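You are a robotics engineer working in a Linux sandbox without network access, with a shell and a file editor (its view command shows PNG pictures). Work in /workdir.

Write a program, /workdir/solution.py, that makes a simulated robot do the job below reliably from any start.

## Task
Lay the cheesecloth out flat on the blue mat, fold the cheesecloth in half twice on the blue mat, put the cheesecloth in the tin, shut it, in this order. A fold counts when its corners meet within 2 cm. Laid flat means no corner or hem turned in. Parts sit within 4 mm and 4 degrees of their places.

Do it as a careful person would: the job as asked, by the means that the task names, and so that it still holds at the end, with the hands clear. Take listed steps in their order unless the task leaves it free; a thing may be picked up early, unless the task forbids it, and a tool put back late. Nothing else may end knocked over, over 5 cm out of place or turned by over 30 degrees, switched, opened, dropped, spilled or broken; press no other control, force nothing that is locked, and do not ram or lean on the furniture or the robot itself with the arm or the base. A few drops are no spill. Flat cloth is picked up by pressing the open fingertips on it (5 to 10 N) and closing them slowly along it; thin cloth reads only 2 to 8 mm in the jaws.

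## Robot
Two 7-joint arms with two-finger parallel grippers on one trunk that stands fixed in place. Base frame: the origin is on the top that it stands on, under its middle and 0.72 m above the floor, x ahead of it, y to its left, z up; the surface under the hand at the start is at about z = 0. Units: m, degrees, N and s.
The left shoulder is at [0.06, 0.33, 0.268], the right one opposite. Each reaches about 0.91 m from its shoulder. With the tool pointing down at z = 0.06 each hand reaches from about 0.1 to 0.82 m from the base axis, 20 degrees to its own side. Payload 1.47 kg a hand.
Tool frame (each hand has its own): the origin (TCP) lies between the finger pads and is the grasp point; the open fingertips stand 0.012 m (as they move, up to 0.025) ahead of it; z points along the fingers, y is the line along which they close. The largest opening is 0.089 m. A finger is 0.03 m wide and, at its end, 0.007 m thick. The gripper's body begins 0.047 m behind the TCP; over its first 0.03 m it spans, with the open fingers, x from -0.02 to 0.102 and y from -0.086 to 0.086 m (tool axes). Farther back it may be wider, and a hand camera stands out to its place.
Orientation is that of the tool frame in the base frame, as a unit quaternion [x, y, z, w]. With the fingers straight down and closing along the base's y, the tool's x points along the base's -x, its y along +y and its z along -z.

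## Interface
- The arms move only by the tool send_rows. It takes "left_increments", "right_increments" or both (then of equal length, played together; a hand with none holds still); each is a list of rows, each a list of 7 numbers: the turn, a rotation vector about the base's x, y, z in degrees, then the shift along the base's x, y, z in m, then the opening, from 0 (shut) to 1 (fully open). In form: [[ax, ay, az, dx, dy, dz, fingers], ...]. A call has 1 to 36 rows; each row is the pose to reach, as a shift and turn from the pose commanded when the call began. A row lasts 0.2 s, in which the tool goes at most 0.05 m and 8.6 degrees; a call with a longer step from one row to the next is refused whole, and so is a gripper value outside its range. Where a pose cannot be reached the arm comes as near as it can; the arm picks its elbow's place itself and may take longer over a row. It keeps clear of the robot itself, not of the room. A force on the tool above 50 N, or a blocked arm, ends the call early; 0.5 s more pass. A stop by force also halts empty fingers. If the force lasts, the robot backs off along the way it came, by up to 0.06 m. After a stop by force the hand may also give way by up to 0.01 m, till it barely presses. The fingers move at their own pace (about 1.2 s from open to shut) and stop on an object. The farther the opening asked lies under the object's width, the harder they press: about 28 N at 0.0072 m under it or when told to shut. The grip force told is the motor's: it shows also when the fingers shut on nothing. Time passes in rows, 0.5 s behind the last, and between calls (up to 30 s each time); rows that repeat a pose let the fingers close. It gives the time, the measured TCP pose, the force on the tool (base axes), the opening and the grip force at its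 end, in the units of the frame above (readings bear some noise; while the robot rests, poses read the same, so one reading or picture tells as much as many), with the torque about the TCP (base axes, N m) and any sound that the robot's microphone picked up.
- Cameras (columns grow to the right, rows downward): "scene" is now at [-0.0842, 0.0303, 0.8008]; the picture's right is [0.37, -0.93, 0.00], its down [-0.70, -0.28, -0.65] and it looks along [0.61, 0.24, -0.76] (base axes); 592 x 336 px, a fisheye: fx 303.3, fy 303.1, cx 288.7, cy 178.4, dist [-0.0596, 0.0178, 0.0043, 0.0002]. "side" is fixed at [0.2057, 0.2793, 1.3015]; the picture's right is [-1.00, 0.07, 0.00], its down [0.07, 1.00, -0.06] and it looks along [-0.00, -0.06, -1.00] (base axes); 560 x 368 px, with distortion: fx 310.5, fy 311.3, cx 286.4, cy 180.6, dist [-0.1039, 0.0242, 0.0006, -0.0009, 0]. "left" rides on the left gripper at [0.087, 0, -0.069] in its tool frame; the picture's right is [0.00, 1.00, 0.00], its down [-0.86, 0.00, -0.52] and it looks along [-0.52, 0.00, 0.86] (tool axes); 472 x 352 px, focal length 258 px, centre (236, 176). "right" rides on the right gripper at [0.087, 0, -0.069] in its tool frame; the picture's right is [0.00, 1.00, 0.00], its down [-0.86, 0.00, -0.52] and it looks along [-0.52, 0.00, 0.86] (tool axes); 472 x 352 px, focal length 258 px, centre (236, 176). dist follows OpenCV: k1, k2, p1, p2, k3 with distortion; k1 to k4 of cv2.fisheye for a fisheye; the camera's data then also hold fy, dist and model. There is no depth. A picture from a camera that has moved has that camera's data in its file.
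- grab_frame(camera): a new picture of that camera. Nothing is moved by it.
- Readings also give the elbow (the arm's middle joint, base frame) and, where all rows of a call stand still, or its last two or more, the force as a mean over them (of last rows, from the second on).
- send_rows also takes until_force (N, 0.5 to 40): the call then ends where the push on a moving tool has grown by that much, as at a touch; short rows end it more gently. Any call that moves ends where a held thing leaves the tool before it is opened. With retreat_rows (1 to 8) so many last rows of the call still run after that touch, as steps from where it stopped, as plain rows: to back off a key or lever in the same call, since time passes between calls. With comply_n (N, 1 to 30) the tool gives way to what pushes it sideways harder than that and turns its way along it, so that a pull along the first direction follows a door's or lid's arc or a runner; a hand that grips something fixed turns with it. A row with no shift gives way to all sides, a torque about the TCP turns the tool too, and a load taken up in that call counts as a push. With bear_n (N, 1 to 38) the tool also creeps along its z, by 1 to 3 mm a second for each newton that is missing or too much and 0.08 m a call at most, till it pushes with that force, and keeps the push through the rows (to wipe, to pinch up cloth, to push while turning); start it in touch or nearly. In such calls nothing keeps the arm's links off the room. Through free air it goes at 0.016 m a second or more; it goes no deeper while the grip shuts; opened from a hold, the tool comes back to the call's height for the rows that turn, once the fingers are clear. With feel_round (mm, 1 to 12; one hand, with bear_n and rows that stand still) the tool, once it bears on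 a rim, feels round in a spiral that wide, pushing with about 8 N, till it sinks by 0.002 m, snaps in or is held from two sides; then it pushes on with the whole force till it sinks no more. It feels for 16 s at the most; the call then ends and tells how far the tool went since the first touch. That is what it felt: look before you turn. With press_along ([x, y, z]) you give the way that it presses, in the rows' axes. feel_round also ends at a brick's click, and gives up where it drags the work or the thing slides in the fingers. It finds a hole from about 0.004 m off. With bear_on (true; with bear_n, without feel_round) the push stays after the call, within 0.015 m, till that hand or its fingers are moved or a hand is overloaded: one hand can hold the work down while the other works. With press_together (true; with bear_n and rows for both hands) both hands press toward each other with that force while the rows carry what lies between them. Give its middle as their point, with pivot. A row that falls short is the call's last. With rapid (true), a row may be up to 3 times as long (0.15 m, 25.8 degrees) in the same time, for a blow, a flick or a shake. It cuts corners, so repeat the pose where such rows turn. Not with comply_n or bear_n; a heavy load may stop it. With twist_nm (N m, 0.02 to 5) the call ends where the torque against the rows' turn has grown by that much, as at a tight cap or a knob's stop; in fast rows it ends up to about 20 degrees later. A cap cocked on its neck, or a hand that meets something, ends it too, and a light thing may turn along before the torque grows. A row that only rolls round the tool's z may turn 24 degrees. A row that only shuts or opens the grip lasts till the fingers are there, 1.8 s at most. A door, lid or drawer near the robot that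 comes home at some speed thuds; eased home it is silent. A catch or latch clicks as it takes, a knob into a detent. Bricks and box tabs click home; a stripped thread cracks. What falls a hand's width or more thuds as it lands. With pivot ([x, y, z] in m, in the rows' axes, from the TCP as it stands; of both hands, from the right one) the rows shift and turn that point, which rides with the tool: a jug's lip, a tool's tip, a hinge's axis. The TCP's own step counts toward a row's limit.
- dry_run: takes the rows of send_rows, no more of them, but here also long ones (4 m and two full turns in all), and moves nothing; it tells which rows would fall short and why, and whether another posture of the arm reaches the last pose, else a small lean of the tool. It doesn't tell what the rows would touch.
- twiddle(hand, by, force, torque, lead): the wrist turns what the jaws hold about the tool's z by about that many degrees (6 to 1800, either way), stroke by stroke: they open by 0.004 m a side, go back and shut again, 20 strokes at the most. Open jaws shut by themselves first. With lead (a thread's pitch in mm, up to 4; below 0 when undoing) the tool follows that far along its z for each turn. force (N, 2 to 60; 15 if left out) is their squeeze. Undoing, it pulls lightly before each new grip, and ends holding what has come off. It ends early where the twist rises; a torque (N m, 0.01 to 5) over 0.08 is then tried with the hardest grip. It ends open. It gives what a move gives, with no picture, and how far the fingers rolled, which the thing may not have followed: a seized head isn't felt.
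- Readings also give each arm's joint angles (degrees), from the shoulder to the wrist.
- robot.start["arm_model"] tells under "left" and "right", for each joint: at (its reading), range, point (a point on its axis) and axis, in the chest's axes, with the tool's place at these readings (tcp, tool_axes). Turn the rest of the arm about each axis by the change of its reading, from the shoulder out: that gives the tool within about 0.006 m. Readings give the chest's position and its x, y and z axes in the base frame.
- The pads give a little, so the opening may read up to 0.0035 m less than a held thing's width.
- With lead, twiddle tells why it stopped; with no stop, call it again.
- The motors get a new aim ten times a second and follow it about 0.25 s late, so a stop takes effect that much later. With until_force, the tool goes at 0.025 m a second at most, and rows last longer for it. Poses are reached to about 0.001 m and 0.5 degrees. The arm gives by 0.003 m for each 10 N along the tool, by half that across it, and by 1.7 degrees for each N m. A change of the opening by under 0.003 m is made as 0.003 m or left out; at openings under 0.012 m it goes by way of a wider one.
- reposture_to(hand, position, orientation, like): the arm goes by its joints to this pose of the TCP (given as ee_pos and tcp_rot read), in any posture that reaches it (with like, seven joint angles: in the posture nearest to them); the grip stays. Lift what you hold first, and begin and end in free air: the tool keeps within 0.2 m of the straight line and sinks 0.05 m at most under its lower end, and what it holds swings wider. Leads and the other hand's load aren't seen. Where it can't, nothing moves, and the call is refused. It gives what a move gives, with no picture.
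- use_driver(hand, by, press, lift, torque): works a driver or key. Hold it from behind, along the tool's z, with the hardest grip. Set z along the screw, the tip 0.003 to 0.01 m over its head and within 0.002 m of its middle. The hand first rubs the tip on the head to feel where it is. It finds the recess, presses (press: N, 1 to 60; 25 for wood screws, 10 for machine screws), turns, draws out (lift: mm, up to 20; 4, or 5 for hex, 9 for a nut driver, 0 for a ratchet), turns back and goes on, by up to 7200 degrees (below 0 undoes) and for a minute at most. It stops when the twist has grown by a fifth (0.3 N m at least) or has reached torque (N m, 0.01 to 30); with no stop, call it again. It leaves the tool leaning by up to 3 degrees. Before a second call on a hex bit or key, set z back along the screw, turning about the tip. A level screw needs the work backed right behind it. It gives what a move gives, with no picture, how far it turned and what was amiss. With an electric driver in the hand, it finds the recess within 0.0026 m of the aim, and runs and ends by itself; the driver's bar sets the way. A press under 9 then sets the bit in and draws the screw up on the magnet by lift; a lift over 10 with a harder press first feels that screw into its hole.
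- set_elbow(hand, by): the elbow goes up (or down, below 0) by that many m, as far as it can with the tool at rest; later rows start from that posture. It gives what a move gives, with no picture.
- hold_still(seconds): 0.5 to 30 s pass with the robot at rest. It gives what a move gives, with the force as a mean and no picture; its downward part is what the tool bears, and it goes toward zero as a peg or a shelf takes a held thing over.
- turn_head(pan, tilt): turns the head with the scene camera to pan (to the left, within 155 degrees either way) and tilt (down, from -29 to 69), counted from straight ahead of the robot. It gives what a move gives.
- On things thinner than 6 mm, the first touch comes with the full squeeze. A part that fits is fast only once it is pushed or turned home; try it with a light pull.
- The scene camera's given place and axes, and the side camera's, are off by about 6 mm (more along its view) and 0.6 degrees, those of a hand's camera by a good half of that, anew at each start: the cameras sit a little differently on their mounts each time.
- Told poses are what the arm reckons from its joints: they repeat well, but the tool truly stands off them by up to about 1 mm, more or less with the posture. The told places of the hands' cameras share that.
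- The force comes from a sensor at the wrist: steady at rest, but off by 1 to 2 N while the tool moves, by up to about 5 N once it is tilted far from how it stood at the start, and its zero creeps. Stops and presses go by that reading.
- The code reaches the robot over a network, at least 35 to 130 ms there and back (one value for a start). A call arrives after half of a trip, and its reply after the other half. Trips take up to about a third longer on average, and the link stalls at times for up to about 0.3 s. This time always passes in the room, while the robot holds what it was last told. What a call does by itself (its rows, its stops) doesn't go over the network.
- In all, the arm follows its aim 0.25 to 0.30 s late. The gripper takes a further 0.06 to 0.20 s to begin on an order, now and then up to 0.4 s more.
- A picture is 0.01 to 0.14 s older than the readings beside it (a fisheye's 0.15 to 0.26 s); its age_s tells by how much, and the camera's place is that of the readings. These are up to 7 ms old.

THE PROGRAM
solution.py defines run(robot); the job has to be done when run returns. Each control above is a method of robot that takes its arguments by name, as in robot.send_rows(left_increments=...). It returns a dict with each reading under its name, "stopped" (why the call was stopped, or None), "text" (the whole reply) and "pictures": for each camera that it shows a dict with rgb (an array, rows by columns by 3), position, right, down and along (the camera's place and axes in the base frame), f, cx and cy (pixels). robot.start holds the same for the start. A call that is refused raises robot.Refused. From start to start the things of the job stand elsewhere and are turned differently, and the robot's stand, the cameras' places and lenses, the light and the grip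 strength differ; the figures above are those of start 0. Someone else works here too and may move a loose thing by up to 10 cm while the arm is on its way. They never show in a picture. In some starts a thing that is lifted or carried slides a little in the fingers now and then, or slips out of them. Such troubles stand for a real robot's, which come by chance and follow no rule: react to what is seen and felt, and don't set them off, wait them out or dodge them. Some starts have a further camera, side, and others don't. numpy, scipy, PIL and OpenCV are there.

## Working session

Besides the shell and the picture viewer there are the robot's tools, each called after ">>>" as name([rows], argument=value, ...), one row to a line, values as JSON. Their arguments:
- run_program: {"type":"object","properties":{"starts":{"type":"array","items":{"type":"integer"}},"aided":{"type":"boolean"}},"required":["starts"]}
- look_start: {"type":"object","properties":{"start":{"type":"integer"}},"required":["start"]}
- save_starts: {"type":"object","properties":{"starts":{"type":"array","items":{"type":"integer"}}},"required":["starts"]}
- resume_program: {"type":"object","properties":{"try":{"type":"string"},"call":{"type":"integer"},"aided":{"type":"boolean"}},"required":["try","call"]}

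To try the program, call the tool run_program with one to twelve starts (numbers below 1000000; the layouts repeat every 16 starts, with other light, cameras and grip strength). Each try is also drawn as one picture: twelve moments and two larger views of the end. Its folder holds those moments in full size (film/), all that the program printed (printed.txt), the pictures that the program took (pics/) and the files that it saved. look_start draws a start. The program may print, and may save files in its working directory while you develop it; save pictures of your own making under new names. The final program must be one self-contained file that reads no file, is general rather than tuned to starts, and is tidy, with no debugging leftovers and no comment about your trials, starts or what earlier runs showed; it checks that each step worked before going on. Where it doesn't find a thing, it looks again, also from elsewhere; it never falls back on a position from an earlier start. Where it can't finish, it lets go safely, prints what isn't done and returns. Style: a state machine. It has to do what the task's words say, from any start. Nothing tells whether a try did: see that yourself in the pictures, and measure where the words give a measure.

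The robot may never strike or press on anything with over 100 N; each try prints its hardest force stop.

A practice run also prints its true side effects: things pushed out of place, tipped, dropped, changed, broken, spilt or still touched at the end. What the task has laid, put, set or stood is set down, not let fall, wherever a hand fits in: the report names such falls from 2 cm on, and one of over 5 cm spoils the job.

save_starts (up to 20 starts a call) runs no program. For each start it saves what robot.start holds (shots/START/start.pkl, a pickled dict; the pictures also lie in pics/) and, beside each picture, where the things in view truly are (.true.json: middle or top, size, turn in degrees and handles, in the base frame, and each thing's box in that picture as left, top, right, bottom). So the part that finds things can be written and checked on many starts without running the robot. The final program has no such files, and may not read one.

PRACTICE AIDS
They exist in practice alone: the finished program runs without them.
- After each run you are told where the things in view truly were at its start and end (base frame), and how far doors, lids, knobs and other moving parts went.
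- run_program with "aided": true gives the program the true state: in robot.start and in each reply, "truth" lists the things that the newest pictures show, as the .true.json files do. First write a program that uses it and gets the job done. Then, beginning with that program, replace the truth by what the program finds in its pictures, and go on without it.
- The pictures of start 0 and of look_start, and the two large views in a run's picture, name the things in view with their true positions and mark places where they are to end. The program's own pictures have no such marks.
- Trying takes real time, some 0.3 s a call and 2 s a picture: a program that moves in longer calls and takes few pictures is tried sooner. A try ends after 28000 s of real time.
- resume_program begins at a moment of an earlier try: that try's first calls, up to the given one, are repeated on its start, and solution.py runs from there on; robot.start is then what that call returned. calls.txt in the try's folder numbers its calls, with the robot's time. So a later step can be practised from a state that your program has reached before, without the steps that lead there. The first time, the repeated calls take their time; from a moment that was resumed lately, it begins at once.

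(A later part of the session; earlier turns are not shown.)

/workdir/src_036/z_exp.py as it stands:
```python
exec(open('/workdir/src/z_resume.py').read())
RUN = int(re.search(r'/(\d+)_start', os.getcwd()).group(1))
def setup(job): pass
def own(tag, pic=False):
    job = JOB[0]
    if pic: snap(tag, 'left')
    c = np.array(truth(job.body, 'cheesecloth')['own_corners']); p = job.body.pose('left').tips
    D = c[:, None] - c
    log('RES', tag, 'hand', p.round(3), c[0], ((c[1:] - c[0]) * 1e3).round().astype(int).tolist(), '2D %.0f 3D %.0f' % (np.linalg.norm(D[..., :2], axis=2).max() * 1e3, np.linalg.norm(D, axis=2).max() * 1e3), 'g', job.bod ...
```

```bash
cd /workdir; cat src/z_dev.py src/x18.py src/x17.py src/z_resume.py build.sh dev/res.sh; sh dev/res.sh runs/042_*
```

```text
import time, pickle, os, traceback, builtins, re, functools
np.set_printoptions(precision=4, suppress=True, linewidth=200)
T0 = time.time()
def log(*a):
    with open('log.txt', 'a') as F: builtins.print(*a, file=F)
def print(*a):
    log('PRINT', *a); builtins.print(*a)
def start_no(): return int(re.search(r'start(\d+)', os.getcwd()).group(1))
def truth(body, name, key=None):
    for t in body.now.get('truth') or []:
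        if t['name'] == name and (key is None or key in t): return t
STATE = ['']
_call = Body.call
_n = [0]
def call(self, control, **a):
    t = self.now['time']
    r = _call(self, control, **a)
    extra = [l[:200] for l in r['text'].split('\n') if l and not l.startswith(('time', 'left_', 'right_', 'chest', 'head', 'right joints', 'left joints', 'taken', 'hardest', 'stops so'))]
    who = '<'.join(f.name for f in traceback.extract_stack()[-2:-8:-1] if f.name not in ('play', '<module>', 'wrapped', 'run'))
    with open('moves.txt', 'a') as F:
        builtins.print(f"{self.now['time']:.1f} +{self.now['time']-t:.1f} {control} {who}", *[f"| {h[0]} {self.pose(h).tips} {self.pose(h).yaw:.0f} {self.pose(h).lean.round(0)} g{self.gap(h)*1e3:.1f} J{np.array(self.joints(h)).round(0).astype(int).tolist()} F{self.now[h+'_ft_force']}" for h in HANDS if h + '_increments' in a or a.get('hand') == h], *extra, file=F)
    if extra and control != 'dry_run' and 'as much as was asked' not in str(extra): log(f"{self.now['time']:.1f} note", extra)
    if control == 'grab_frame':
        _n[0] += 1
        job = JOB[0]
        extra = dict(mount=job.scene.mount.get(a['camera']), wood=job.scene.wood.get(a['camera']), edge_x=job.scene.edge_x, mat=(job.scene.mat_low, job.scene.mat_high))
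        pickle.dump((r['pictures'][a['camera']], {k: v for k, v in self.now.items() if k not in ('pictures', 'arm_model')}, extra), open(f"p{_n[0]:03d}_{STATE[0]}_{a['camera']}.pkl", 'wb'))
        c = truth(self, 'cheesecloth') or {}
        l, t = truth(self, 'tin lid') or {}, truth(self, 'tin', 'centre') or {}
        if STATE[0] in ('take_lid', 'shut', 'check_shut') or 'lid' in STATE[0]: log(f"{self.now['time']:.1f} pic {_n[0]} {STATE[0]} lid {l.get('centre')} {l.get('yaw')} {l.get('tilt')} tin {t.get('centre')} {t.get('yaw')}")
        elif STATE[0] != 'survey': log(f"{self.now['time']:.1f} pic {_n[0]} {STATE[0]} own {c.get('own_corners')} open {c.get('lies_open')} top {c.get('top_z')}")
    return r
Body.call = call
JOB = [None]
Corner.__repr__ = lambda s: f'C({s.tip} ang {s.angle:.0f} out {heading(s.out):.0f} run {s.runs[0]*1e3:.0f},{s.runs[1]*1e3:.0f} sc {s.score:.2f})'
Box.__repr__ = lambda s: f'B({s.middle} yaw {s.yaw:.1f} {s.length:.4f} x {s.width:.4f} top {s.top:.4f})'
def hook(cls, name, before=None, after=None):
    f = getattr(cls, name)
    @functools.wraps(f)
    def wrapped(self, *a, **k):
        if before: before(self, *a)
        r = f(self, *a, **k)
        if after: after(self, r, *a)
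        return r
    setattr(cls, name, wrapped)
def snap(tag, cam):
    s = STATE[0]; STATE[0] = tag; JOB[0].body.picture(cam); STATE[0] = s
for _name in ('survey assess take_heap draw_out take_trailing_corner halve take_side_corner lay mend fold_once fold_twice stow check_stowed fetch_back take_lid shut check_shut recover give_up').split():
    def _b(self, _name=_name): STATE[0] = _name; log(f"{self.body.now['time']:.1f} == {_name} (stage {self.stage}; call {len(open('moves.txt').readlines()) if os.path.exists('moves.txt') else 0})")
    if hasattr(Job, _name): hook(Job, _name, _b)
def _cloth(self, c, *a):
    if c is None: return log('     no cloth')
    b = c.box(); y = wrap(b.yaw, 90); tips = np.array([c.tip_toward(unit(y + t)) for t in (135, -135, -45, 45)])
    log(f'     {b} fill {c.area/b.length/b.width:.3f} sight {c.in_sight.mean():.2f} sides {np.linalg.norm(tips - np.roll(tips, 1, 0), axis=1).round(3)}')
    if JOB[0].stage == HEAP:
        for x in c.corners[:3]: log('    ', x)
hook(Scene, 'cloth', after=_cloth); hook(Scene, 'cloth_in_tin', after=_cloth)
hook(Scene, 'calibrate', after=lambda s, r, h, *a: log('     calib', h, r, (s.mount[h][:3] * 1e3).round(1), np.degrees(s.mount[h][3:]).round(2), 'wood', round(s.wood[h], 3), 'edge', s.edge_x))
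hook(Scene, 'spot_tin', after=lambda s, r, *a: log('     tin', r)); hook(Scene, 'spot_lid', after=lambda s, r, *a: log('     lid', r))
hook(Fingers, 'stretch', after=lambda s, r, *a: log(f'     span {r:.3f}'))
hook(Fingers, 'pinch', after=lambda s, r, spots: log('     pinch', {h: s.body.gap(h) for h in spots}))
hook(Fingers, 'scoop', after=lambda s, r, *a: [log('     scoop', s.body.gap(h), h, p.tips) for h, p in r.items()])
hook(Body, 'apart', after=lambda s, r, rows: (lambda m: m < 0.05 and log(f'     room {m:.3f}'))(min(l.room_to(r_) for l, r_ in zip(*(rows.get(h, [s.pose(h)] * len(next(iter(rows.values())))) for h in HANDS)))))
hook(Job, '__init__', after=lambda s, r, *a: (JOB.__setitem__(0, s), setup(s)))
_run = run
def run(robot):
    try: _run(robot)
    except Exception: log(traceback.format_exc()); print(traceback.format_exc()[-400:])
    print(STATE, round(time.time() - T0))
exec(open('/workdir/src/z_exp.py').read())
N = start_no()
PRESHIFT, PITCH, PACKET_TAKE = (0.0, 0.005)[N % 2], (-12, -35)[N // 2 % 2], (0.048, 0.056, 0.052)[N % 3]
def setup(job):
    log('RES', PRESHIFT, PITCH, PACKET_TAKE)
    rec = job.recover
    def recover():
        return None if time.time() - T0 > 1200 else rec()
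    job.recover = recover
    job.take_lid = lambda: None
def late(): return STATE[0] in ('fold_twice', 'stow')
hook(Job, 'fold_twice', before=lambda s: own('strip'), after=lambda s, r: (own('folded'), log('RES target', s.target)))
hook(Fingers, 'rub', after=lambda s, r, ways, a, b, *_: (late() or STATE[0] == 'mend') and own('rub ' + ''.join(h[0] for h in ways)))
hook(Fingers, 'carry', after=lambda s, r, *a: late() and own('carry'))
hook(Fingers, 'release', after=lambda s, r, *a: STATE[0] in ('fold_once', 'fold_twice', 'stow') and own('freed'))
hook(Fingers, 'shove', after=lambda s, r, *a: own('shoved'))
hook(Job, 'check_stowed', before=lambda s: own('stowed'))
hook(Cloth, 'crease', after=lambda s, r: log(f'     crease {r:.3f} blunt {length(s.bluntest()[1]):.3f}'))
exec(open('/workdir/src/z_exp.py').read())
def late(): return STATE[0] in ('fold_twice', 'stow')
hook(Job, 'fold_twice', before=lambda s: own('strip'), after=lambda s, r: (own('folded'), log('RES target', s.target)))
hook(Fingers, 'rub', after=lambda s, r, ways, a, b, *_: late() and own('rub ' + ''.join(h[0] for h in ways)))
hook(Fingers, 'carry', after=lambda s, r, *a: late() and own('carry'))
hook(Fingers, 'unscoop', after=lambda s, r, *a: own('freed'))
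def _run(robot):
    job = self = resumed(robot, '037'); job.stage = FOLDED_ONCE; STATE[0] = 'x'
    try:
        job.cloth = job.find_cloth()
        job.fold_twice()
        STATE[0] = 'assess'; job.cloth = job.find_cloth(); own('packet')
        job.stow(); own('end'); job.scene.look('left', job.tin.middle, 0.3)
    finally:
        os.system('sh /workdir/dev/res.sh . | cut -c1-130 >> printed.txt')

import glob
def resumed(robot, tag):
    """fills in what a resumed start lacks; gives the saved calibration"""
    n = start_no(); first = pickle.load(open(f'/workdir/shots/{n if os.path.exists(f"/workdir/shots/{n}") else n % 16}/start.pkl', 'rb'))
    pk = {f: pickle.load(open(f, 'rb')) for f in sorted(glob.glob(f'/workdir/runs/{tag}_start{n}/p0*.pkl')) if 'survey' not in f}
    t = robot.start.get('time')
    now = min((p[1] for p in pk.values()), key=lambda x: abs(x['time'] - t))
    for k, v in {**first, **now}.items(): robot.start.setdefault(k, v)
    job = Job(robot); s = job.scene
    for f, p in pk.items():
        h = f[:-4].split('_')[-1]; s.mount[h], s.wood[h], s.edge_x, (s.mat_low, s.mat_high) = p[2]['mount'], p[2]['wood'], p[2]['edge_x'], p[2]['mat']
    job.surveyed = True; job.body.elbow_limit = s.mat_high[0] - 0.58
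    job.cloth_at = np.array(truth(job.body, 'cheesecloth')['centre'][:2]) if truth(job.body, 'cheesecloth') else (s.mat_low + s.mat_high) / 2
    return job
def spread(body):
    c = np.array(truth(body, 'cheesecloth')['own_corners']); d = np.linalg.norm(c[:, None] - c, axis=2).max()
    return f'spread {d*1e3:.0f} rel {((c - c[c[:, 2].argmin()]) * 1e3).round().astype(int).tolist()}'
cat src/a_geo.py src/b_body.py src/c_see.py src/d_job.py src/z_dev.py src/$1.py > solution.py
for d in "$@"; do echo "=== $d"; grep -E "^RES|^PRINT [a-z_]+:" $d/log.txt | sed -E -e 's/hand \[[^]]*\] \[[^]]* (0\.[0-9]+) *\]/z\1/' -e 's/ -?[0-9.]+ \[[^]]*\]$//' -e 's/^RES //' -e 's/, /,/g' ; done
=== runs/042_start159
0.005 -35 0.048
freed z0.004 [[17,-6,0],[16,-299,8],[9,-296,0]] 2D 299 3D 300 g 0.0488 0.0488
shoved z0.004 [[17,-6,0],[15,-300,8],[8,-297,0]] 2D 300 3D 300 g 0.0493 0.0493
strip z0.004 [[17,-7,0],[16,-300,8],[9,-297,0]] 2D 300 3D 301 g 0.0889 0.0889
shoved z0.004 [[17,-7,0],[18,-298,5],[10,-295,0]] 2D 299 3D 299 g 0.046 0.046
rub lr z0.004 [[17,-6,0],[18,-266,20],[11,-263,0]] 2D 267 3D 267 g 0.0092 0.0053
rub l z0.004 [[17,-6,0],[14,-272,24],[10,-264,0]] 2D 272 3D 273 g 0.02 0.0053
rub l z0.004 [[17,-6,0],[14,-267,24],[10,-264,0]] 2D 267 3D 268 g 0.0088 0.0053
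carry z0.004 [[30,-9,19],[53,0,300],[19,-19,205]] 2D 53 3D 305 g 0.0084 0.0044
carry z0.008 [[40,28,10],[59,248,97],[32,210,25]] 2D 255 3D 273 g 0.0084 0.0044
carry z0.008 [[40,28,10],[58,108,99],[-12,94,3]] 2D 123 3D 158 g 0.0079 0.0044
carry z0.007 [[39,27,10],[40,60,26],[-1,111,0]] 2D 111 3D 111 g 0.0079 0.0044
freed z0.007 [[41,23,4],[37,38,4],[-1,111,0]] 2D 111 3D 111 g 0.04 0.0044
rub r z0.006 [[38,29,5],[33,45,4],[-15,111,1]] 2D 112 3D 112 g 0.04 0.0495
rub l z0.007 [[39,28,3],[38,43,-2],[-11,111,-1]] 2D 112 3D 112 g 0.0539 0.0493
folded z0.008 [[37,32,9],[37,44,-1],[-12,112,-2]] 2D 113 3D 113 g 0.0532 0.0493
target [0.3959 0.0904]
PRINT assess: the cloth does not lie as it should
=== runs/042_start178
0.0 -35 0.056
freed z0.004 [[15,-8,4],[12,-299,7],[6,-298,0]] 2D 299 3D 299 g 0.0488 0.0488
shoved z0.004 [[13,-7,4],[11,-298,7],[6,-298,0]] 2D 298 3D 298 g 0.0491 0.0491
strip z0.004 [[14,-8,4],[11,-299,7],[5,-298,0]] 2D 299 3D 299 g 0.0887 0.0887
rub lr z0.004 [[14,-7,4],[10,-261,4],[1,-262,0]] 2D 262 3D 262 g 0.0068 0.0043
carry z0.004 [[64,-12,22],[71,-15,285],[-40,-40,192]] 2D 114 3D 294 g 0.0023 0.0043
carry z0.004 [[94,42,0],[95,247,85],[10,173,36]] 2D 265 3D 278 g 0.0023 0.0043
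carry z0.004 [[93,42,0],[93,118,85],[0,153,2]] 2D 153 3D 173 g 0.0023 0.0043
carry z0.004 [[92,39,0],[89,84,13],[2,152,2]] 2D 152 3D 152 g 0.0023 0.0043
freed z0.004 [[92,39,0],[80,55,2],[2,152,2]] 2D 152 3D 152 g 0.0396 0.0043
rub r z0.004 [[93,45,0],[78,60,2],[-4,152,2]] 2D 152 3D 152 g 0.0396 0.0484
rub l z0.004 [[93,32,0],[79,43,4],[5,148,2]] 2D 148 3D 148 g 0.0547 0.0484
folded z0.004 [[92,33,0],[85,48,2],[5,148,2]] 2D 148 3D 148 g 0.0544 0.0484
target [0.4101 0.1003]
PRINT assess: the cloth does not lie as it should
PRINT lay: the right hand holds no cloth
PRINT free_hands: stopped in row 4 (right hand): the held thing left the tool; the commanded pose is now the measured one
rub r z0.007 [[11,-293,-3],[-248,-316,-3],[-270,-67,-3]] 2D 402 3D 402 g 0.0887 0.0668
rub r z0.005 [[-42,-287,-1],[-249,-308,-1],[-275,-58,-1]] 2D 396 3D 396 g 0.0887 0.0131
rub r z0.007 [[9,-289,-2],[-247,-314,-3],[-272,-63,-3]] 2D 400 3D 400 g 0.0887 0.0848
rub r z0.007 [[13,-290,-3],[-245,-316,-3],[-272,-65,-3]] 2D 400 3D 400 g 0.0887 0.0671
rub r z0.005 [[-32,-288,-1],[-245,-309,-1],[-275,-58,-1]] 2D 394 3D 394 g 0.0887 0.0131
rub r z0.007 [[7,-288,-3],[-244,-314,-3],[-273,-63,-3]] 2D 398 3D 398 g 0.0887 0.0851
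rub r z0.007 [[16,-289,-3],[-242,-316,-3],[-272,-65,-3]] 2D 398 3D 398 g 0.0887 0.0671
rub r z0.005 [[-33,-290,-1],[-243,-309,1],[-275,-59,-1]] 2D 393 3D 393 g 0.0887 0.0137
rub r z0.007 [[9,-289,-3],[-242,-313,-1],[-273,-63,-3]] 2D 396 3D 396 g 0.0887 0.0857
rub r z0.007 [[19,-286,-3],[-242,-314,-1],[-273,-64,-3]] 2D 396 3D 396 g 0.0887 0.0668
rub r z0.005 [[-28,-288,-1],[-247,-306,-1],[-275,-60,-1]] 2D 393 3D 393 g 0.0887 0.0137
rub r z0.007 [[17,-288,-3],[-244,-310,-3],[-272,-64,-3]] 2D 395 3D 395 g 0.0887 0.0848
PRINT assess: the cloth does not lie as it should
=== runs/042_start181
0.005 -12 0.056
freed z0.004 [[8,-3,10],[7,-296,0],[1,-298,0]] 2D 298 3D 298 g 0.0489 0.0489
shoved z0.004 [[8,-3,10],[6,-296,0],[0,-298,0]] 2D 298 3D 298 g 0.0491 0.0491
strip z0.004 [[9,-3,10],[7,-296,0],[2,-298,0]] 2D 298 3D 298 g 0.0889 0.0889
shoved z0.004 [[9,-3,10],[9,-293,2],[3,-295,0]] 2D 295 3D 295 g 0.046 0.0463
rub lr z0.004 [[8,-4,10],[11,-259,4],[6,-259,0]] 2D 259 3D 259 g 0.0065 0.0096
carry z0.017 [[7,26,8],[4,2,271],[-2,1,265]] 2D 27 3D 271 g 0.006 0.0091
carry z0.006 [[21,24,-2],[12,226,81],[6,225,76]] 2D 226 3D 240 g 0.006 0.0091
carry z0.006 [[21,24,-2],[12,99,81],[6,98,75]] 2D 100 3D 128 g 0.006 0.0091
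carry z0.006 [[21,23,-2],[21,40,9],[15,40,3]] 2D 45 3D 46 g 0.006 0.0091
freed z0.006 [[22,25,-2],[19,29,2],[17,29,0]] 2D 35 3D 35 g 0.04 0.0091
rub r z0.007 [[15,30,-3],[12,34,0],[9,33,-1]] 2D 36 3D 36 g 0.04 0.0491
rub l z0.006 [[14,30,-2],[14,24,-1],[11,24,-2]] 2D 33 3D 33 g 0.0536 0.0491
folded z0.005 [[15,30,-1],[14,27,0],[12,24,-1]] 2D 34 3D 34 g 0.0533 0.0491
target [0.428  0.0769]
PRINT assess: the cloth does not lie as it should
freed z0.004 [[5,-8,17],[5,-296,1],[3,-298,0]] 2D 298 3D 298 g 0.0489 0.0489
shoved z0.004 [[4,-8,16],[3,-296,1],[1,-299,0]] 2D 299 3D 299 g 0.0491 0.0497
strip z0.004 [[4,-8,16],[3,-296,1],[1,-299,0]] 2D 299 3D 299 g 0.0889 0.0889
shoved z0.004 [[4,-8,16],[4,-294,1],[2,-296,0]] 2D 296 3D 296 g 0.0463 0.0455
rub lr z0.004 [[4,-8,17],[5,-259,4],[3,-258,-1]] 2D 259 3D 259 g 0.0052 0.0065
carry z0.016 [[3,30,11],[11,-3,274],[7,-5,266]] 2D 35 3D 274 g 0.0047 0.0036
carry z0.006 [[13,20,-2],[21,220,82],[17,218,75]] 2D 221 3D 236 g 0.0047 0.0036
carry z0.006 [[14,20,-2],[22,93,83],[18,92,76]] 2D 96 3D 127 g 0.0047 0.0036
carry z0.006 [[15,20,-2],[13,41,10],[9,41,2]] 2D 43 3D 44 g 0.0047 0.0036
freed z0.008 [[15,21,-4],[11,27,4],[9,34,-2]] 2D 35 3D 35 g 0.04 0.0036
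rub r z0.007 [[10,24,-3],[4,34,5],[1,36,-1]] 2D 36 3D 36 g 0.04 0.0491
rub l z0.009 [[11,25,-5],[11,21,-2],[-6,29,-4]] 2D 30 3D 30 g 0.0543 0.0491
folded z0.006 [[11,24,-2],[8,22,0],[-6,29,2]] 2D 30 3D 30 g 0.0533 0.0491
target [0.409 0.083]
PRINT assess: the cloth does not lie as it should
=== runs/042_start188
0.0 -12 0.052
PRINT mend: the left hand fell short of [0.14 0.35 0.08]
PRINT assess: the right hand fell short of [0.17 0.29 0.35]
PRINT assess: the right hand fell short of [0.17 0.29 0.35]
PRINT assess: the right hand fell short of [0.17 0.29 0.35]
PRINT assess: the right hand fell short of [0.17 0.29 0.35]
PRINT assess: the right hand fell short of [0.17 0.29 0.35]
PRINT assess: the right hand fell short of [0.17 0.29 0.35]
PRINT assess: the right hand fell short of [0.17 0.29 0.35]
PRINT assess: the right hand fell short of [0.17 0.29 0.35]
PRINT assess: the right hand fell short of [0.17 0.29 0.35]
PRINT assess: the right hand fell short of [0.17 0.29 0.35]
< truncated lines 220-246 >
...0.0493
strip z0.015 [[-2,-295,-11],[-8,-300,-11],[-6,-2,-11]] 2D 300 3D 300 g 0.0889 0.0889
rub lr z0.016 [[-8,-264,-6],[-10,-264,-12],[-6,-1,-12]] 2D 264 3D 264 g 0.0101 0.0056
rub l z0.016 [[-9,-272,-6],[-10,-272,-12],[-6,-2,-12]] 2D 272 3D 272 g 0.0199 0.0053
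rub l z0.016 [[-10,-264,-6],[-11,-264,-12],[-6,-2,-12]] 2D 264 3D 265 g 0.0084 0.0053
carry z0.022 [[7,-14,273],[-88,-66,168],[-77,-2,-18]] 2D 110 3D 303 g 0.0021 0.0049
carry z0.004 [[2,201,92],[-65,140,9],[-128,-7,0]] 2D 245 3D 262 g 0.0021 0.0049
carry z0.004 [[3,75,91],[-75,117,15],[-128,-7,0]] 2D 155 3D 179 g 0.0021 0.0049
carry z0.004 [[-14,39,18],[-72,98,21],[-128,-8,0]] 2D 128 3D 128 g 0.0021 0.0049
freed z0.004 [[-17,18,5],[-72,98,21],[-129,-8,0]] 2D 129 3D 129 g 0.0395 0.0049
rub r z0.004 [[-18,17,4],[-85,92,21],[-130,-27,0]] 2D 133 3D 133 g 0.0395 0.0486
rub l z0.004 [[-19,18,1],[-83,92,21],[-132,-24,0]] 2D 134 3D 134 g 0.0539 0.0486
folded z0.004 [[-20,19,2],[-84,94,21],[-132,-24,0]] 2D 134 3D 134 g 0.0532 0.0486
target [0.404  0.0535]
PRINT assess: the cloth does not lie as it should
=== runs/042_start193
0.005 -12 0.056
PRINT assess: the right camera cannot be brought over [0.27 0.31]
PRINT assess: the right camera cannot be brought over [0.27 0.31]
PRINT assess: the right camera cannot be brought over [0.27 0.31]
PRINT assess: the right camera cannot be brought over [0.27 0.31]
PRINT assess: the right camera cannot be brought over [0.27 0.31]
PRINT assess: the right camera cannot be brought over [0.27 0.31]
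PRINT assess: the right camera cannot be brought over [0.27 0.31]
PRINT assess: the right camera cannot be brought over [0.27 0.31]
PRINT assess: the right camera cannot be brought over [0.27 0.31]
PRINT assess: the right camera cannot be brought over [0.27 0.31]
PRINT assess: the right camera cannot be brought over [0.27 0.31]
PRINT assess: the right camera cannot be brought over [0.27 0.31]
PRINT assess: the right camera cannot be brought over [0.27 0.31]
PRINT assess: the right camera cannot be brought over [0.27 0.31]
=== runs/042_start195
0.005 -35 0.048
PRINT assess: the cloth does not lie as it should
freed z0.004 [[-10,0,0],[-16,296,0],[-1,294,2]] 2D 296 3D 296 g 0.0485 0.0487
shoved z0.004 [[-10,-1,0],[-15,297,0],[-2,295,2]] 2D 298 3D 298 g 0.0487 0.0497
strip z0.004 [[-9,0,0],[-15,297,0],[-2,295,2]] 2D 297 3D 297 g 0.0883 0.0888
shoved z0.004 [[-10,0,0],[-17,295,0],[-4,293,2]] 2D 295 3D 295 g 0.0461 0.0461
rub lr z0.007 [[-11,1,-3],[-19,260,-3],[-6,257,-1]] 2D 261 3D 261 g 0.006 0.0043
carry z0.288 [[-11,-3,-5],[-12,1,-272],[-2,12,-271]] 2D 17 3D 272 g 0.0043 0.0041
carry z0.088 [[-11,-3,-5],[-12,-225,-77],[-2,-214,-84]] 2D 225 3D 238 g 0.0043 0.0041
carry z0.087 [[-11,0,-5],[-12,-98,-75],[-2,-88,-83]] 2D 99 3D 124 g 0.0043 0.0041
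carry z0.014 [[-11,1,-5],[-11,-37,-4],[-2,-26,-10]] 2D 39 3D 39 g 0.0043 0.0041
freed z0.012 [[-7,0,-5],[-7,-16,-5],[2,-6,-8]] 2D 17 3D 18 g 0.0401 0.0041
rub r z0.017 [[-7,-1,-9],[-5,-17,-10],[3,-5,-13]] 2D 18 3D 20 g 0.0401 0.0497
rub l z0.007 [[-8,-4,-1],[-7,-12,-3],[1,0,-3]] 2D 14 3D 14 g 0.054 0.0492
folded z0.011 [[-7,-4,-3],[-6,-13,-4],[2,-1,-7]] 2D 14 3D 15 g 0.0528 0.0492
target [0.414  0.0732]
rub l z0.019 [[-7,-5,-9],[-10,-11,-2],[-4,2,-14]] 2D 15 3D 19 g 0.0048 0.0888
carry z0.262 [[-5,-6,-8],[-9,-11,-2],[-1,1,-14]] 2D 14 3D 19 g 0.0043 0.0888
carry z0.282 [[-6,-6,-9],[-11,-11,-2],[0,-1,-15]] 2D 16 3D 20 g 0.0043 0.0888
carry z0.283 [[-5,-6,-9],[-10,-10,-2],[0,0,-15]] 2D 14 3D 19 g 0.0043 0.0888
carry z0.261 [[-9,-3,-8],[-12,-9,-2],[-5,4,-14]] 2D 15 3D 19 g 0.0043 0.0888
carry z0.029 [[-9,-3,-8],[-12,-9,-2],[-5,5,-14]] 2D 16 3D 20 g 0.0043 0.0888
freed z0.031 [[-9,-6,-8],[-18,-7,-4],[-5,4,-26]] 2D 19 3D 28 g 0.024 0.0888
stowed z0.016 [[-6,-5,-7],[-11,-12,-6],[-16,13,-11]] 2D 25 3D 26 g 0.024 0.0888
=== runs/042_start196
0.0 -12 0.056
freed z0.005 [[3,-3,0],[2,-297,6],[-1,-298,-1]] 2D 298 3D 298 g 0.0488 0.0488
shoved z0.005 [[3,-3,0],[1,-298,7],[-1,-299,-1]] 2D 299 3D 299 g 0.0496 0.0492
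strip z0.005 [[3,-3,1],[2,-298,6],[0,-299,-1]] 2D 299 3D 299 g 0.0888 0.0888
rub lr z0.005 [[3,-3,0],[-2,-265,9],[-4,-264,-1]] 2D 265 3D 265 g 0.0108 0.0048
rub l z0.005 [[3,-3,0],[-2,-269,23],[-4,-270,-1]] 2D 270 3D 270 g 0.0199 0.0048
rub l z0.005 [[3,-3,0],[-6,-260,24],[-5,-257,0]] 2D 260 3D 261 g 0.0032 0.0048
carry z0.017 [[4,9,6],[-3,3,292],[-3,-4,269]] 2D 15 3D 292 g 0.0032 0.004
carry z0.004 [[7,20,0],[2,230,104],[1,224,81]] 2D 230 3D 252 g 0.0032 0.004
carry z0.004 [[7,19,0],[3,101,106],[2,98,82]] 2D 101 3D 146 g 0.0032 0.004
carry z0.004 [[8,20,0],[0,43,33],[-1,43,8]] 2D 43 3D 54 g 0.0032 0.004
freed z0.004 [[8,20,0],[1,21,22],[-1,39,3]] 2D 39 3D 39 g 0.04 0.004
rub r z0.004 [[8,19,0],[2,19,20],[-1,39,3]] 2D 39 3D 39 g 0.04 0.0492
rub l z0.004 [[8,19,0],[7,17,4],[-1,40,3]] 2D 40 3D 40 g 0.0536 0.0492
folded z0.004 [[8,20,0],[7,16,4],[0,41,3]] 2D 41 3D 41 g 0.0528 0.0492
target [0.417  0.0814]
PRINT assess: the cloth does not lie as it should
freed z0.004 [[0,-291,16],[-21,-310,0],[-4,-17,0]] 2D 311 3D 311 g 0.0488 0.0488
shoved z0.004 [[2,-291,15],[-19,-311,0],[-3,-17,0]] 2D 312 3D 312 g 0.0492 0.0492
strip z0.004 [[0,-291,16],[-20,-311,0],[-4,-17,0]] 2D 312 3D 312 g 0.0888 0.0888
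rub lr z0.004 [[-18,-255,13],[-42,-293,0],[-4,-17,0]] 2D 296 3D 296 g 0.0024 0.0029
carry z0.022 [[9,11,277],[-53,-23,167],[-72,-2,-13]] 2D 82 3D 301 g 0.0019 0.0029
carry z0.006 [[0,208,93],[-63,152,9],[-91,-19,1]] 2D 245 3D 261 g 0.0019 0.0029
carry z0.006 [[0,80,93],[-86,102,7],[-93,-18,0]] 2D 135 3D 164 g 0.0019 0.0029
carry z0.005 [[-18,43,21],[-85,91,10],[-95,-22,2]] 2D 125 3D 125 g 0.0019 0.0029
freed z0.006 [[-21,23,10],[-85,91,9],[-95,-22,1]] 2D 125 3D 125 g 0.04 0.0029
rub r z0.006 [[-24,19,10],[-100,77,10],[-98,-36,10]] 2D 126 3D 127 g 0.04 0.0484
rub l z0.004 [[-8,5,1],[-99,78,13],[-98,-36,10]] 2D 126 3D 127 g 0.054 0.0484
folded z0.006 [[-13,9,12],[-99,78,11],[-97,-36,8]] 2D 126 3D 127 g 0.0532 0.0484
target [0.4017 0.1014]
PRINT assess: the cloth does not lie as it should
=== runs/042_start198
0.0 -35 0.048
freed z0.004 [[6,-1,2],[7,-296,2],[0,-298,0]] 2D 298 3D 298 g 0.0486 0.0486
shoved z0.004 [[6,-2,2],[8,-297,2],[1,-299,0]] 2D 299 3D 299 g 0.0493 0.0493
strip z0.004 [[6,-2,2],[9,-297,2],[2,-299,0]] 2D 299 3D 299 g 0.089 0.089
rub lr z0.004 [[6,-2,2],[7,-262,5],[0,-261,0]] 2D 262 3D 262 g 0.0077 0.0083
rub l z0.004 [[6,-2,2],[6,-271,7],[-1,-271,0]] 2D 271 3D 271 g 0.0198 0.0083
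rub l z0.004 [[6,-2,2],[6,-262,6],[-1,-261,0]] 2D 262 3D 262 g 0.0077 0.0083
carry z0.015 [[7,6,3],[12,-5,275],[4,-9,269]] 2D 15 3D 275 g 0.0051 0.0045
carry z0.008 [[5,10,-4],[15,227,82],[7,222,76]] 2D 227 3D 242 g 0.0051 0.0045
carry z0.007 [[5,10,-3],[16,98,83],[8,98,75]] 2D 99 3D 129 g 0.0048 0.0045
carry z0.008 [[6,10,-4],[4,39,10],[-3,39,2]] 2D 39 3D 40 g 0.0048 0.0045
freed z0.007 [[5,10,-3],[-5,15,3],[-10,16,0]] 2D 19 3D 19 g 0.0397 0.0045
rub r z0.007 [[4,10,-3],[-3,14,4],[-10,13,0]] 2D 16 3D 16 g 0.0397 0.0496
rub l z0.004 [[4,10,0],[0,7,2],[-11,4,1]] 2D 16 3D 16 g 0.0538 0.0493
folded z0.006 [[4,10,-2],[-2,8,2],[-12,4,1]] 2D 17 3D 17 g 0.0531 0.0493
target [0.408  0.0268]
rub l z0.012 [[7,9,-4],[5,4,3],[-4,-2,-5]] 2D 16 3D 16 g 0.0045 0.089
carry z0.255 [[7,9,-3],[4,5,3],[-4,-3,-4]] 2D 16 3D 16 g 0.0038 0.089
carry z0.275 [[8,8,-4],[5,4,2],[-3,-3,-5]] 2D 16 3D 16 g 0.0038 0.089
carry z0.276 [[8,8,-4],[4,4,2],[-4,-3,-5]] 2D 16 3D 16 g 0.0038 0.089
carry z0.253 [[7,9,-3],[6,4,3],[-5,-2,-3]] 2D 16 3D 16 g 0.0038 0.089
carry z0.022 [[7,9,-3],[6,4,3],[-5,-1,-4]] 2D 16 3D 16 g 0.0038 0.089
freed z0.023 [[6,14,-7],[7,5,3],[-8,7,-9]] 2D 16 3D 19 g 0.0237 0.089
stowed z0.02 [[6,14,-5],[9,2,2],[-10,9,-8]] 2D 20 3D 23 g 0.0237 0.089
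=== runs/042_start201
0.005 -12 0.048
freed z0.004 [[5,-5,7],[6,-298,4],[-1,-298,0]] 2D 298 3D 298 g 0.0493 0.0488
shoved z0.004 [[5,-4,7],[6,-298,4],[-1,-298,0]] 2D 298 3D 298 g 0.0495 0.0493
strip z0.004 [[5,-4,7],[5,-298,4],[-1,-298,0]] 2D 298 3D 298 g 0.0887 0.0887
shoved z0.004 [[5,-4,7],[6,-297,5],[0,-297,0]] 2D 297 3D 297 g 0.0467 0.046
rub lr z0.004 [[5,-4,7],[5,-264,21],[-1,-262,0]] 2D 264 3D 265 g 0.0095 0.0035
rub l z0.004 [[5,-4,7],[1,-271,24],[-1,-262,0]] 2D 271 3D 272 g 0.02 0.0035
rub l z0.004 [[5,-4,7],[1,-265,25],[-1,-262,0]] 2D 265 3D 266 g 0.01 0.0035
carry z0.001 [[42,31,17],[59,6,307],[-18,-23,208]] 2D 82 3D 313 g 0.0095 0.0032
carry z0.005 [[65,30,-1],[82,244,102],[11,185,35]] 2D 257 3D 277 g 0.0095 0.0032
carry z0.005 [[66,31,-1],[82,114,103],[21,108,9]] 2D 140 3D 174 g 0.0095 0.0032
carry z0.005 [[66,30,-1],[63,68,28],[35,113,3]] 2D 118 3D 118 g 0.0095 0.0032
freed z0.005 [[66,30,-1],[62,49,3],[35,113,3]] 2D 118 3D 118 g 0.04 0.0032
rub r z0.005 [[60,45,-1],[51,62,2],[11,118,4]] 2D 119 3D 119 g 0.04 0.0493
rub l z0.005 [[60,43,-1],[53,60,1],[13,120,0]] 2D 121 3D 121 g 0.0508 0.0493
folded z0.005 [[60,43,-1],[52,61,5],[12,121,1]] 2D 122 3D 122 g 0.0532 0.0493
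target [0.4003 0.0426]
PRINT assess: the cloth does not lie as it should
PRINT take_trailing_corner: the cloth has not opened out
freed z0.004 [[-6,-294,8],[-9,-301,0],[-26,-19,0]] 2D 301 3D 301 g 0.0485 0.0485
shoved z0.004 [[-6,-295,9],[-9,-302,0],[-26,-20,0]] 2D 302 3D 302 g 0.0488 0.0488
strip z0.004 [[-6,-295,8],[-9,-302,0],[-26,-19,0]] 2D 302 3D 302 g 0.0885 0.0885
shoved z0.004 [[-5,-290,16],[-8,-300,0],[-26,-19,0]] 2D 300 3D 300 g 0.0465 0.0465
rub lr z0.004 [[-3,-260,29],[-7,-260,0],[-26,-19,0]] 2D 260 3D 262 g 0.006 0.0047
carry z0.017 [[0,13,294],[-6,6,268],[-23,-12,12]] 2D 34 3D 294 g 0.0032 0.0047
carry z0.004 [[1,222,108],[-5,215,82],[-28,4,13]] 2D 222 3D 247 g 0.0032 0.0047
carry z0.004 [[2,92,108],[-4,88,81],[-28,4,12]] 2D 93 3D 142 g 0.0032 0.0047
carry z0.004 [[-2,42,35],[-8,42,7],[-28,4,12]] 2D 46 3D 55 g 0.0032 0.0047
freed z0.004 [[-7,23,29],[-11,39,3],[-23,-7,11]] 2D 48 3D 48 g 0.0395 0.0047
rub r z0.004 [[-7,27,30],[-13,38,3],[-25,-3,13]] 2D 43 3D 44 g 0.0395 0.0495
rub l z0.004 [[-1,13,2],[-11,37,2],[-25,-1,12]] 2D 40 3D 42 g 0.0535 0.0493
folded z0.004 [[0,17,11],[-10,39,3],[-24,-1,14]] 2D 42 3D 44 g 0.0527 0.0493
target [0.417  0.0381]
PRINT assess: the cloth does not lie as it should
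=== runs/042_start205
0.005 -12 0.056
freed z0.004 [[11,-3,0],[16,-299,2],[8,-298,0]] 2D 299 3D 299 g 0.0484 0.0487
shoved z0.004 [[12,-3,0],[15,-299,2],[8,-298,0]] 2D 299 3D 299 g 0.0487 0.0493
strip z0.004 [[12,-3,0],[16,-299,2],[9,-298,0]] 2D 299 3D 299 g 0.0884 0.0887
shoved z0.004 [[12,-3,0],[17,-297,5],[10,-296,0]] 2D 297 3D 298 g 0.0467 0.0461
rub lr z0.004 [[11,-5,0],[20,-260,5],[13,-260,-1]] 2D 261 3D 261 g 0.0064 0.0081
carry z0.016 [[5,-3,6],[9,-3,273],[2,-4,267]] 2D 9 3D 273 g 0.0043 0.0075
carry z0.008 [[10,21,3],[12,228,80],[4,227,74]] 2D 228 3D 242 g 0.0043 0.0075
carry z0.007 [[10,21,4],[11,104,82],[4,103,76]] 2D 105 3D 133 g 0.0043 0.0075
carry z0.006 [[10,20,3],[10,39,10],[2,39,4]] 2D 40 3D 41 g 0.0043 0.0075
freed z0.007 [[10,20,1],[8,23,5],[2,38,1]] 2D 38 3D 38 g 0.04 0.0075
rub r z0.007 [[4,22,1],[2,27,6],[-9,38,1]] 2D 39 3D 39 g 0.04 0.0487
rub l z0.004 [[6,20,0],[9,14,1],[-8,37,3]] 2D 38 3D 38 g 0.0536 0.0487
folded z0.005 [[6,21,1],[7,14,0],[-8,39,2]] 2D 40 3D 40 g 0.0528 0.0487
target [ 0.413  -0.0257]
PRINT assess: the cloth does not lie as it should
rub l z0.012 [[41,-287,-8],[-250,-330,-5],[-271,-50,-5]] 2D 414 3D 414 g 0.0687 0.0887
rub l z0.012 [[41,-287,-8],[-250,-330,-6],[-235,-55,-6]] 2D 414 3D 414 g 0.0133 0.0887
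rub l z0.012 [[41,-287,-8],[-250,-330,-6],[-270,-55,-5]] 2D 414 3D 414 g 0.0699 0.0887
PRINT mend: the left arm cannot go straight to [0.17 0.23 0.08]
=== runs/042_start206
0.0 -35 0.052
freed z0.004 [[3,-2,1],[5,-296,7],[-3,-299,0]] 2D 299 3D 299 g 0.0488 0.0488
shoved z0.004 [[3,-1,1],[6,-296,7],[-2,-298,0]] 2D 298 3D 298 g 0.0496 0.0492
strip z0.004 [[3,-1,1],[6,-296,7],[-2,-298,0]] 2D 298 3D 298 g 0.0888 0.0888
rub lr z0.004 [[3,-2,1],[7,-262,6],[-1,-262,0]] 2D 262 3D 262 g 0.006 0.0052
carry z0.015 [[3,4,5],[10,5,274],[2,0,268]] 2D 11 3D 274 g 0.0052 0.0044
carry z0.01 [[6,13,-2],[15,227,79],[7,223,74]] 2D 227 3D 241 g 0.0052 0.0044
carry z0.01 [[6,13,-3],[13,99,79],[5,99,72]] 2D 100 3D 127 g 0.0048 0.0044
carry z0.011 [[6,12,-3],[5,36,4],[-3,36,-3]] 2D 36 3D 37 g 0.0048 0.0044
freed z0.011 [[6,12,-3],[0,14,4],[-6,32,-4]] 2D 33 3D 33 g 0.04 0.0044
rub r z0.011 [[5,12,-3],[3,14,7],[-7,32,-4]] 2D 33 3D 33 g 0.04 0.0488
rub l z0.005 [[5,13,1],[4,11,5],[-8,34,3]] 2D 35 3D 35 g 0.054 0.0488
folded z0.009 [[5,13,-3],[4,11,-1],[-8,34,-2]] 2D 35 3D 35 g 0.0536 0.0488
target [ 0.411  -0.0256]
rub l z0.011 [[10,10,0],[7,7,2],[10,19,-5]] 2D 21 3D 22 g 0.0104 0.0888
rub l z0.014 [[10,10,-2],[7,7,0],[6,21,-8]] 2D 22 3D 23 g 0.0204 0.0888
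rub l z0.014 [[9,10,-2],[7,7,0],[7,18,-8]] 2D 19 3D 21 g 0.0104 0.0888
carry z0.006 [[5,15,1],[-86,42,248],[-55,-40,13]] 2D 96 3D 266 g 0.01 0.0888
carry z0.022 [[17,20,31],[-61,138,251],[-42,0,38]] 2D 151 3D 293 g 0.0104 0.0888
carry z0.007 [[26,41,21],[-28,118,266],[-46,21,31]] 2D 121 3D 292 g 0.0104 0.0888
carry z0.008 [[0,48,13],[-125,44,242],[-64,-6,7]] 2D 133 3D 276 g 0.0104 0.0888
carry z0.008 [[-1,52,-3],[-33,-53,14],[-62,12,1]] 2D 110 3D 111 g 0.0104 0.0888
freed z0.008 [[-1,52,-3],[-19,-65,14],[-62,12,1]] 2D 118 3D 120 g 0.0244 0.0888
stowed z0.008 [[-1,52,-3],[-18,-69,-3],[-62,12,1]] 2D 122 3D 122 g 0.0244 0.0888
PRINT check_stowed: the packet does not lie folded in the tin
freed z0.004 [[7,-3,2],[7,-294,0],[1,-297,0]] 2D 297 3D 297 g 0.0484 0.0488
shoved z0.004 [[7,-3,3],[6,-294,0],[-1,-297,0]] 2D 297 3D 297 g 0.0492 0.0492
strip z0.004 [[7,-3,2],[7,-294,0],[1,-297,0]] 2D 297 3D 297 g 0.0884 0.0888
rub lr z0.004 [[6,-4,2],[5,-263,3],[-3,-262,0]] 2D 263 3D 263 g 0.0056 0.004
carry z0.016 [[-2,4,3],[20,-8,273],[10,-12,268]] 2D 25 3D 274 g 0.0048 0.004
carry z0.008 [[11,16,0],[32,221,80],[23,217,75]] 2D 223 3D 237 g 0.0048 0.004
carry z0.007 [[12,16,0],[33,93,81],[24,93,74]] 2D 99 3D 128 g 0.0048 0.004
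carry z0.009 [[12,16,-2],[12,39,6],[3,40,-1]] 2D 41 3D 41 g 0.0048 0.004
freed z0.009 [[12,16,-3],[7,23,3],[1,26,0]] 2D 26 3D 26 g 0.04 0.004
rub r z0.009 [[8,18,-4],[2,27,1],[-5,25,-2]] 2D 27 3D 27 g 0.04 0.0492
rub l z0.004 [[8,18,0],[6,11,2],[-5,11,1]] 2D 20 3D 20 g 0.054 0.0492
folded z0.008 [[8,19,-3],[5,15,-1],[-4,12,0]] 2D 21 3D 21 g 0.0532 0.0492
target [ 0.399  -0.0164]
rub l z0.016 [[11,20,-5],[13,21,1],[5,9,2]] 2D 25 3D 25 g 0.0088 0.0888
rub l z0.02 [[13,23,-8],[17,23,0],[5,12,-4]] 2D 29 3D 29 g 0.0208 0.0888
rub l z0.02 [[13,24,-9],[18,26,2],[5,13,-3]] 2D 32 3D 32 g 0.0084 0.0888
carry z0.262 [[15,23,-10],[17,27,6],[6,11,-4]] 2D 32 3D 32 g 0.0048 0.0888
carry z0.285 [[17,18,-15],[23,23,1],[8,9,-6]] 2D 33 3D 33 g 0.0048 0.0888
carry z0.282 [[19,19,-10],[22,23,6],[8,9,-4]] 2D 32 3D 32 g 0.0048 0.0888
carry z0.259 [[16,22,-9],[24,21,7],[7,11,-2]] 2D 32 3D 33 g 0.0048 0.0888
carry z0.032 [[16,23,-8],[24,21,7],[7,11,-2]] 2D 32 3D 33 g 0.0048 0.0888
freed z0.033 [[15,20,-7],[21,17,2],[4,13,-5]] 2D 27 3D 27 g 0.0244 0.0888
stowed z0.012 [[14,18,-2],[15,16,0],[-1,16,5]] 2D 23 3D 23 g 0.0244 0.0888
```

```bash
cd /workdir; diff src_040/d_job.py src/d_job.py | grep -E '^<' | cut -c1-190; ls runs | sed 's/_start.*//' | uniq -c | tail -16 | tr '\n' ' '; cat src/z_exp.py
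```

```text
< STRIP_SKEW = 20         # ... and by how many degrees the left ones close askew
< PRESS = 10              # the force that takes the curl out of an edge
<         self.unscoop(scooped, -way)
<     def unscoop(self, hands, outward, opening=0.45):
<         """Lets a scooped edge go: the inner finger stays, and the outer one makes room for the edge to spring back."""
<         shares, rows = np.array([0.25, 0.5, 0.75, 1, 1, 1]), {}
<         for hand in hands:
<             here = self.body.pose(hand)
<             shift = np.r_[outward, abs(math.sin(math.radians(here.lean @ outward)))] * opening * JAW / 2
<             rows[hand] = [here.moved(shift * share) for share in shares]
<         self.body.play(rows, dict.fromkeys(hands, shares * opening))
< 
<     def press(self, hand, pose):
<         """Sets the fingertips on a curled edge and keeps pressing on it."""
<         body = self.body
<         body.move({hand: [body.pose(hand).moved(0.03 * UP), pose.moved(0.03 * UP), pose]}, speed=0.1)
<         body.play({hand: [pose] * 6}, bear_n=PRESS, bear_on=True)
< 
<     def smooth(self, hand, pose, way):
<         """Flattens a curled corner: one fingertip pins the cloth at the pose, the other strokes out along a way and bears on the tips."""
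<         body = self.body
<         body.move({hand: body.pose(hand).moved(0.04 * UP)})
<         body.move({hand: pose.moved(0.04 * UP)}, grips={hand: 0.0}, wait=2)
<         body.move({hand: pose}, speed=0.05)
<         self.rub({hand: -way}, 0.0, 0.6, PRESS, lambda opening: np.interp(opening, [0.5, 0.6], [0, 6]))
<     def let_go(self, hands, opening=0.55, toward=(0, 0)):
<         shares = np.array([0.25, 0.5, 0.75, 1, 1])
<             shift = np.r_[toward, abs(here.rot.apply([0, 1, 0])[2]) * (1 + length(toward))] * opening * JAW / 2
<         body.withdraw(hands)
<         self.handovers = self.misses = 0
<             if box.width > CLOTH_SIDE - 0.02 and abs(wrap(box.yaw, 90)) < 20 and cloth.bluntness() < 0.018:
<         spots = [{hand: self.corner_spot(hand, corner) for hand in HANDS} for corner in corners if corner.score > 0.05]
<         self.holder, self.handovers, self.misses = hand, 0, 0
<         self.stage, self.cloth_at = LAID, np.array([end + drop / 2, y])
<         fingers.let_go(HANDS)
<         """Turns the strip's right end over onto its left end, the left hand at its far corner and the right hand at its near one.
<         The hands lean apart, which keeps the arms clear of each other."""
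<         ahead, askew = unit(heading(along) - 90), unit(heading(along) + STRIP_SKEW)
<         right_end, left_end = self.cloth.rim(box.middle, -along), self.cloth.rim(box.middle, along)
<         far, near = (self.cloth.by_corner(right_end, -along, side, 0.012) for side in (ahead, -ahead))
<         target = self.cloth.by_corner(left_end, along, ahead, 0.009)
<         down = fingers.scoop({'left': Spot(far, askew, -180, 90), 'right': Spot(near, along, 0, 90)}, 2, STRIP_TAKE, {'right': 14 * ahead})
<         start, beside = down['left'].tips[:2], ((down['right'].tips - down['left'].tips)[:2] @ ahead + 0.006) * ahead
<         onward = unit(heading(along) - STRIP_SKEW)
<         def at(place, z, left_pitch, right_pitch, opening=0.0):
<             """Both hands, with the left one's right fingertip at the place."""
<             poses = {'left': Pose.tips_at([*place, z], down['left'].yaw - 2 * STRIP_SKEW, left_pitch * onward - 4 * ahead),
<                      'right': Pose.tips_at([*(place + beside), z + 0.005], down['right'].yaw, right_pitch * along + 13 * ahead)}
<             return {h: pose.moved(pose.rot.apply([0, -SIDES[h] * opening * JAW / 2, 0])) for h, pose in poses.items()}
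< 
<         self.stage, self.cloth_at = FOLDED_TWICE, target - 0.075 * along - 0.06 * ahead
<         landing = target - STRIP_TAKE * onward
<         fingers.carry(at((start + landing) / 2, 0.085, -10, 8), at(landing - 0.05 * along, 0.07, -12, 12), speed=0.1)
<         seen = cloth.by_corner(target, along, ahead, 0.009) if cloth else target
<         if length(seen - target) < 0.02:
<             target = seen
<         landing, openings = target - (STRIP_TAKE + 0.001) * onward, np.array([0.15, 0.3, 0.45, 0.45])
<         fingers.carry(at(landing - 0.01 * along, 0.04, -8, 14), at(landing, 0.014, 0, 15), speed=0.08, wait=1)
<         body.play({h: [at(landing, 0.014, 9 * o, 15 + 11 * o, o)[h] for o in openings] for h in HANDS}, dict.fromkeys(HANDS, openings))
< 
<         # One hand pins the flap while the other strokes its curled end flat.
<         body.move({'right': body.pose('right').moved(-0.02 * UP)}, speed=0.025, until_force=3)
<         body.move({'left': [at(p, 0.0095, 5, 0, 0.45)['left'] for p in (landing, target + 0.008 * onward)]}, speed=0.04)
<         fingers.press('left', at(target - 0.008 * onward, 0.011, 5, 0, 0.45)['left'])
<         body.move({'right': [at(p, 0.011, 4, 22, 0.45)['right'] for p in (landing, landing + (STRIP_TAKE + 0.006) * along)]}, speed=0.04)
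<         body.move({h: body.pose(h).moved(0.05 * UP) for h in HANDS})
<         body.move({'right': body.pose('right').moved([0, -0.25, 0.04])}, may_lean=True)
<         out, drop = unit(wrap(box.yaw, 90) + 45), CLOTH_SIDE / math.sqrt(2) + 0.005 - PACKET_TAKE
<         down = fingers.scoop({'left': Spot(self.cloth.rim(box.corner_toward(out), out), -out, -225, heading(-out))}, 4, PACKET_TAKE)
<         here = down['left']
<             diagonal, yaw = unit(self.tin.yaw + 45), here.yaw + wrap(self.tin.yaw + 45 - heading(out))
<         end, diagonal = 0.095 - PACKET_TAKE, unit(self.tin.yaw + 45)
<         fingers.unscoop(['left'], diagonal, 0.27)
<         fingers.smooth('left', over_tin(end - 0.014, 0.013, -3)['left'], diagonal)
<             if hand not in holding and body.pose(hand).tips[2] < 0.12:
<             body.move({h: [body.eased(h, [*(p.tips[:2] - middle[:2] + place), z], p.yaw) for z in heights] for h, p in here.items()},
<             fingers.let_go(holding, 0.45)
      1 027       1 028       1 029       6 030       1 031       1 032       1 033      12 034      12 035       1 036      12 037       1 038       1 039       1 040       1 041      12 042 exec(open('/workdir/src/z_resume.py').read())
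RUN = int(os.environ.get('RUNV') or re.search(r'/(\d+)_start', os.getcwd()).group(1))
def setup(job): pass
def own(tag, pic=False):
    job = JOB[0]
    if pic: snap(tag, 'left')
    c = np.array(truth(job.body, 'cheesecloth')['own_corners']); p = job.body.pose('left').tips
    D = c[:, None] - c
    log('RES', tag, 'hand', p.round(3), c[0], ((c[1:] - c[0]) * 1e3).round().astype(int).tolist(), '2D %.0f 3D %.0f' % (np.linalg.norm(D[..., :2], axis=2).max() * 1e3, np.linalg.norm(D, axis=2).max() * 1e3), 'g', job.body.gap('left'), job.body.gap('right'), job.body.now['left_ft_force'][2], job.body.now['left_ft_torque'])
```

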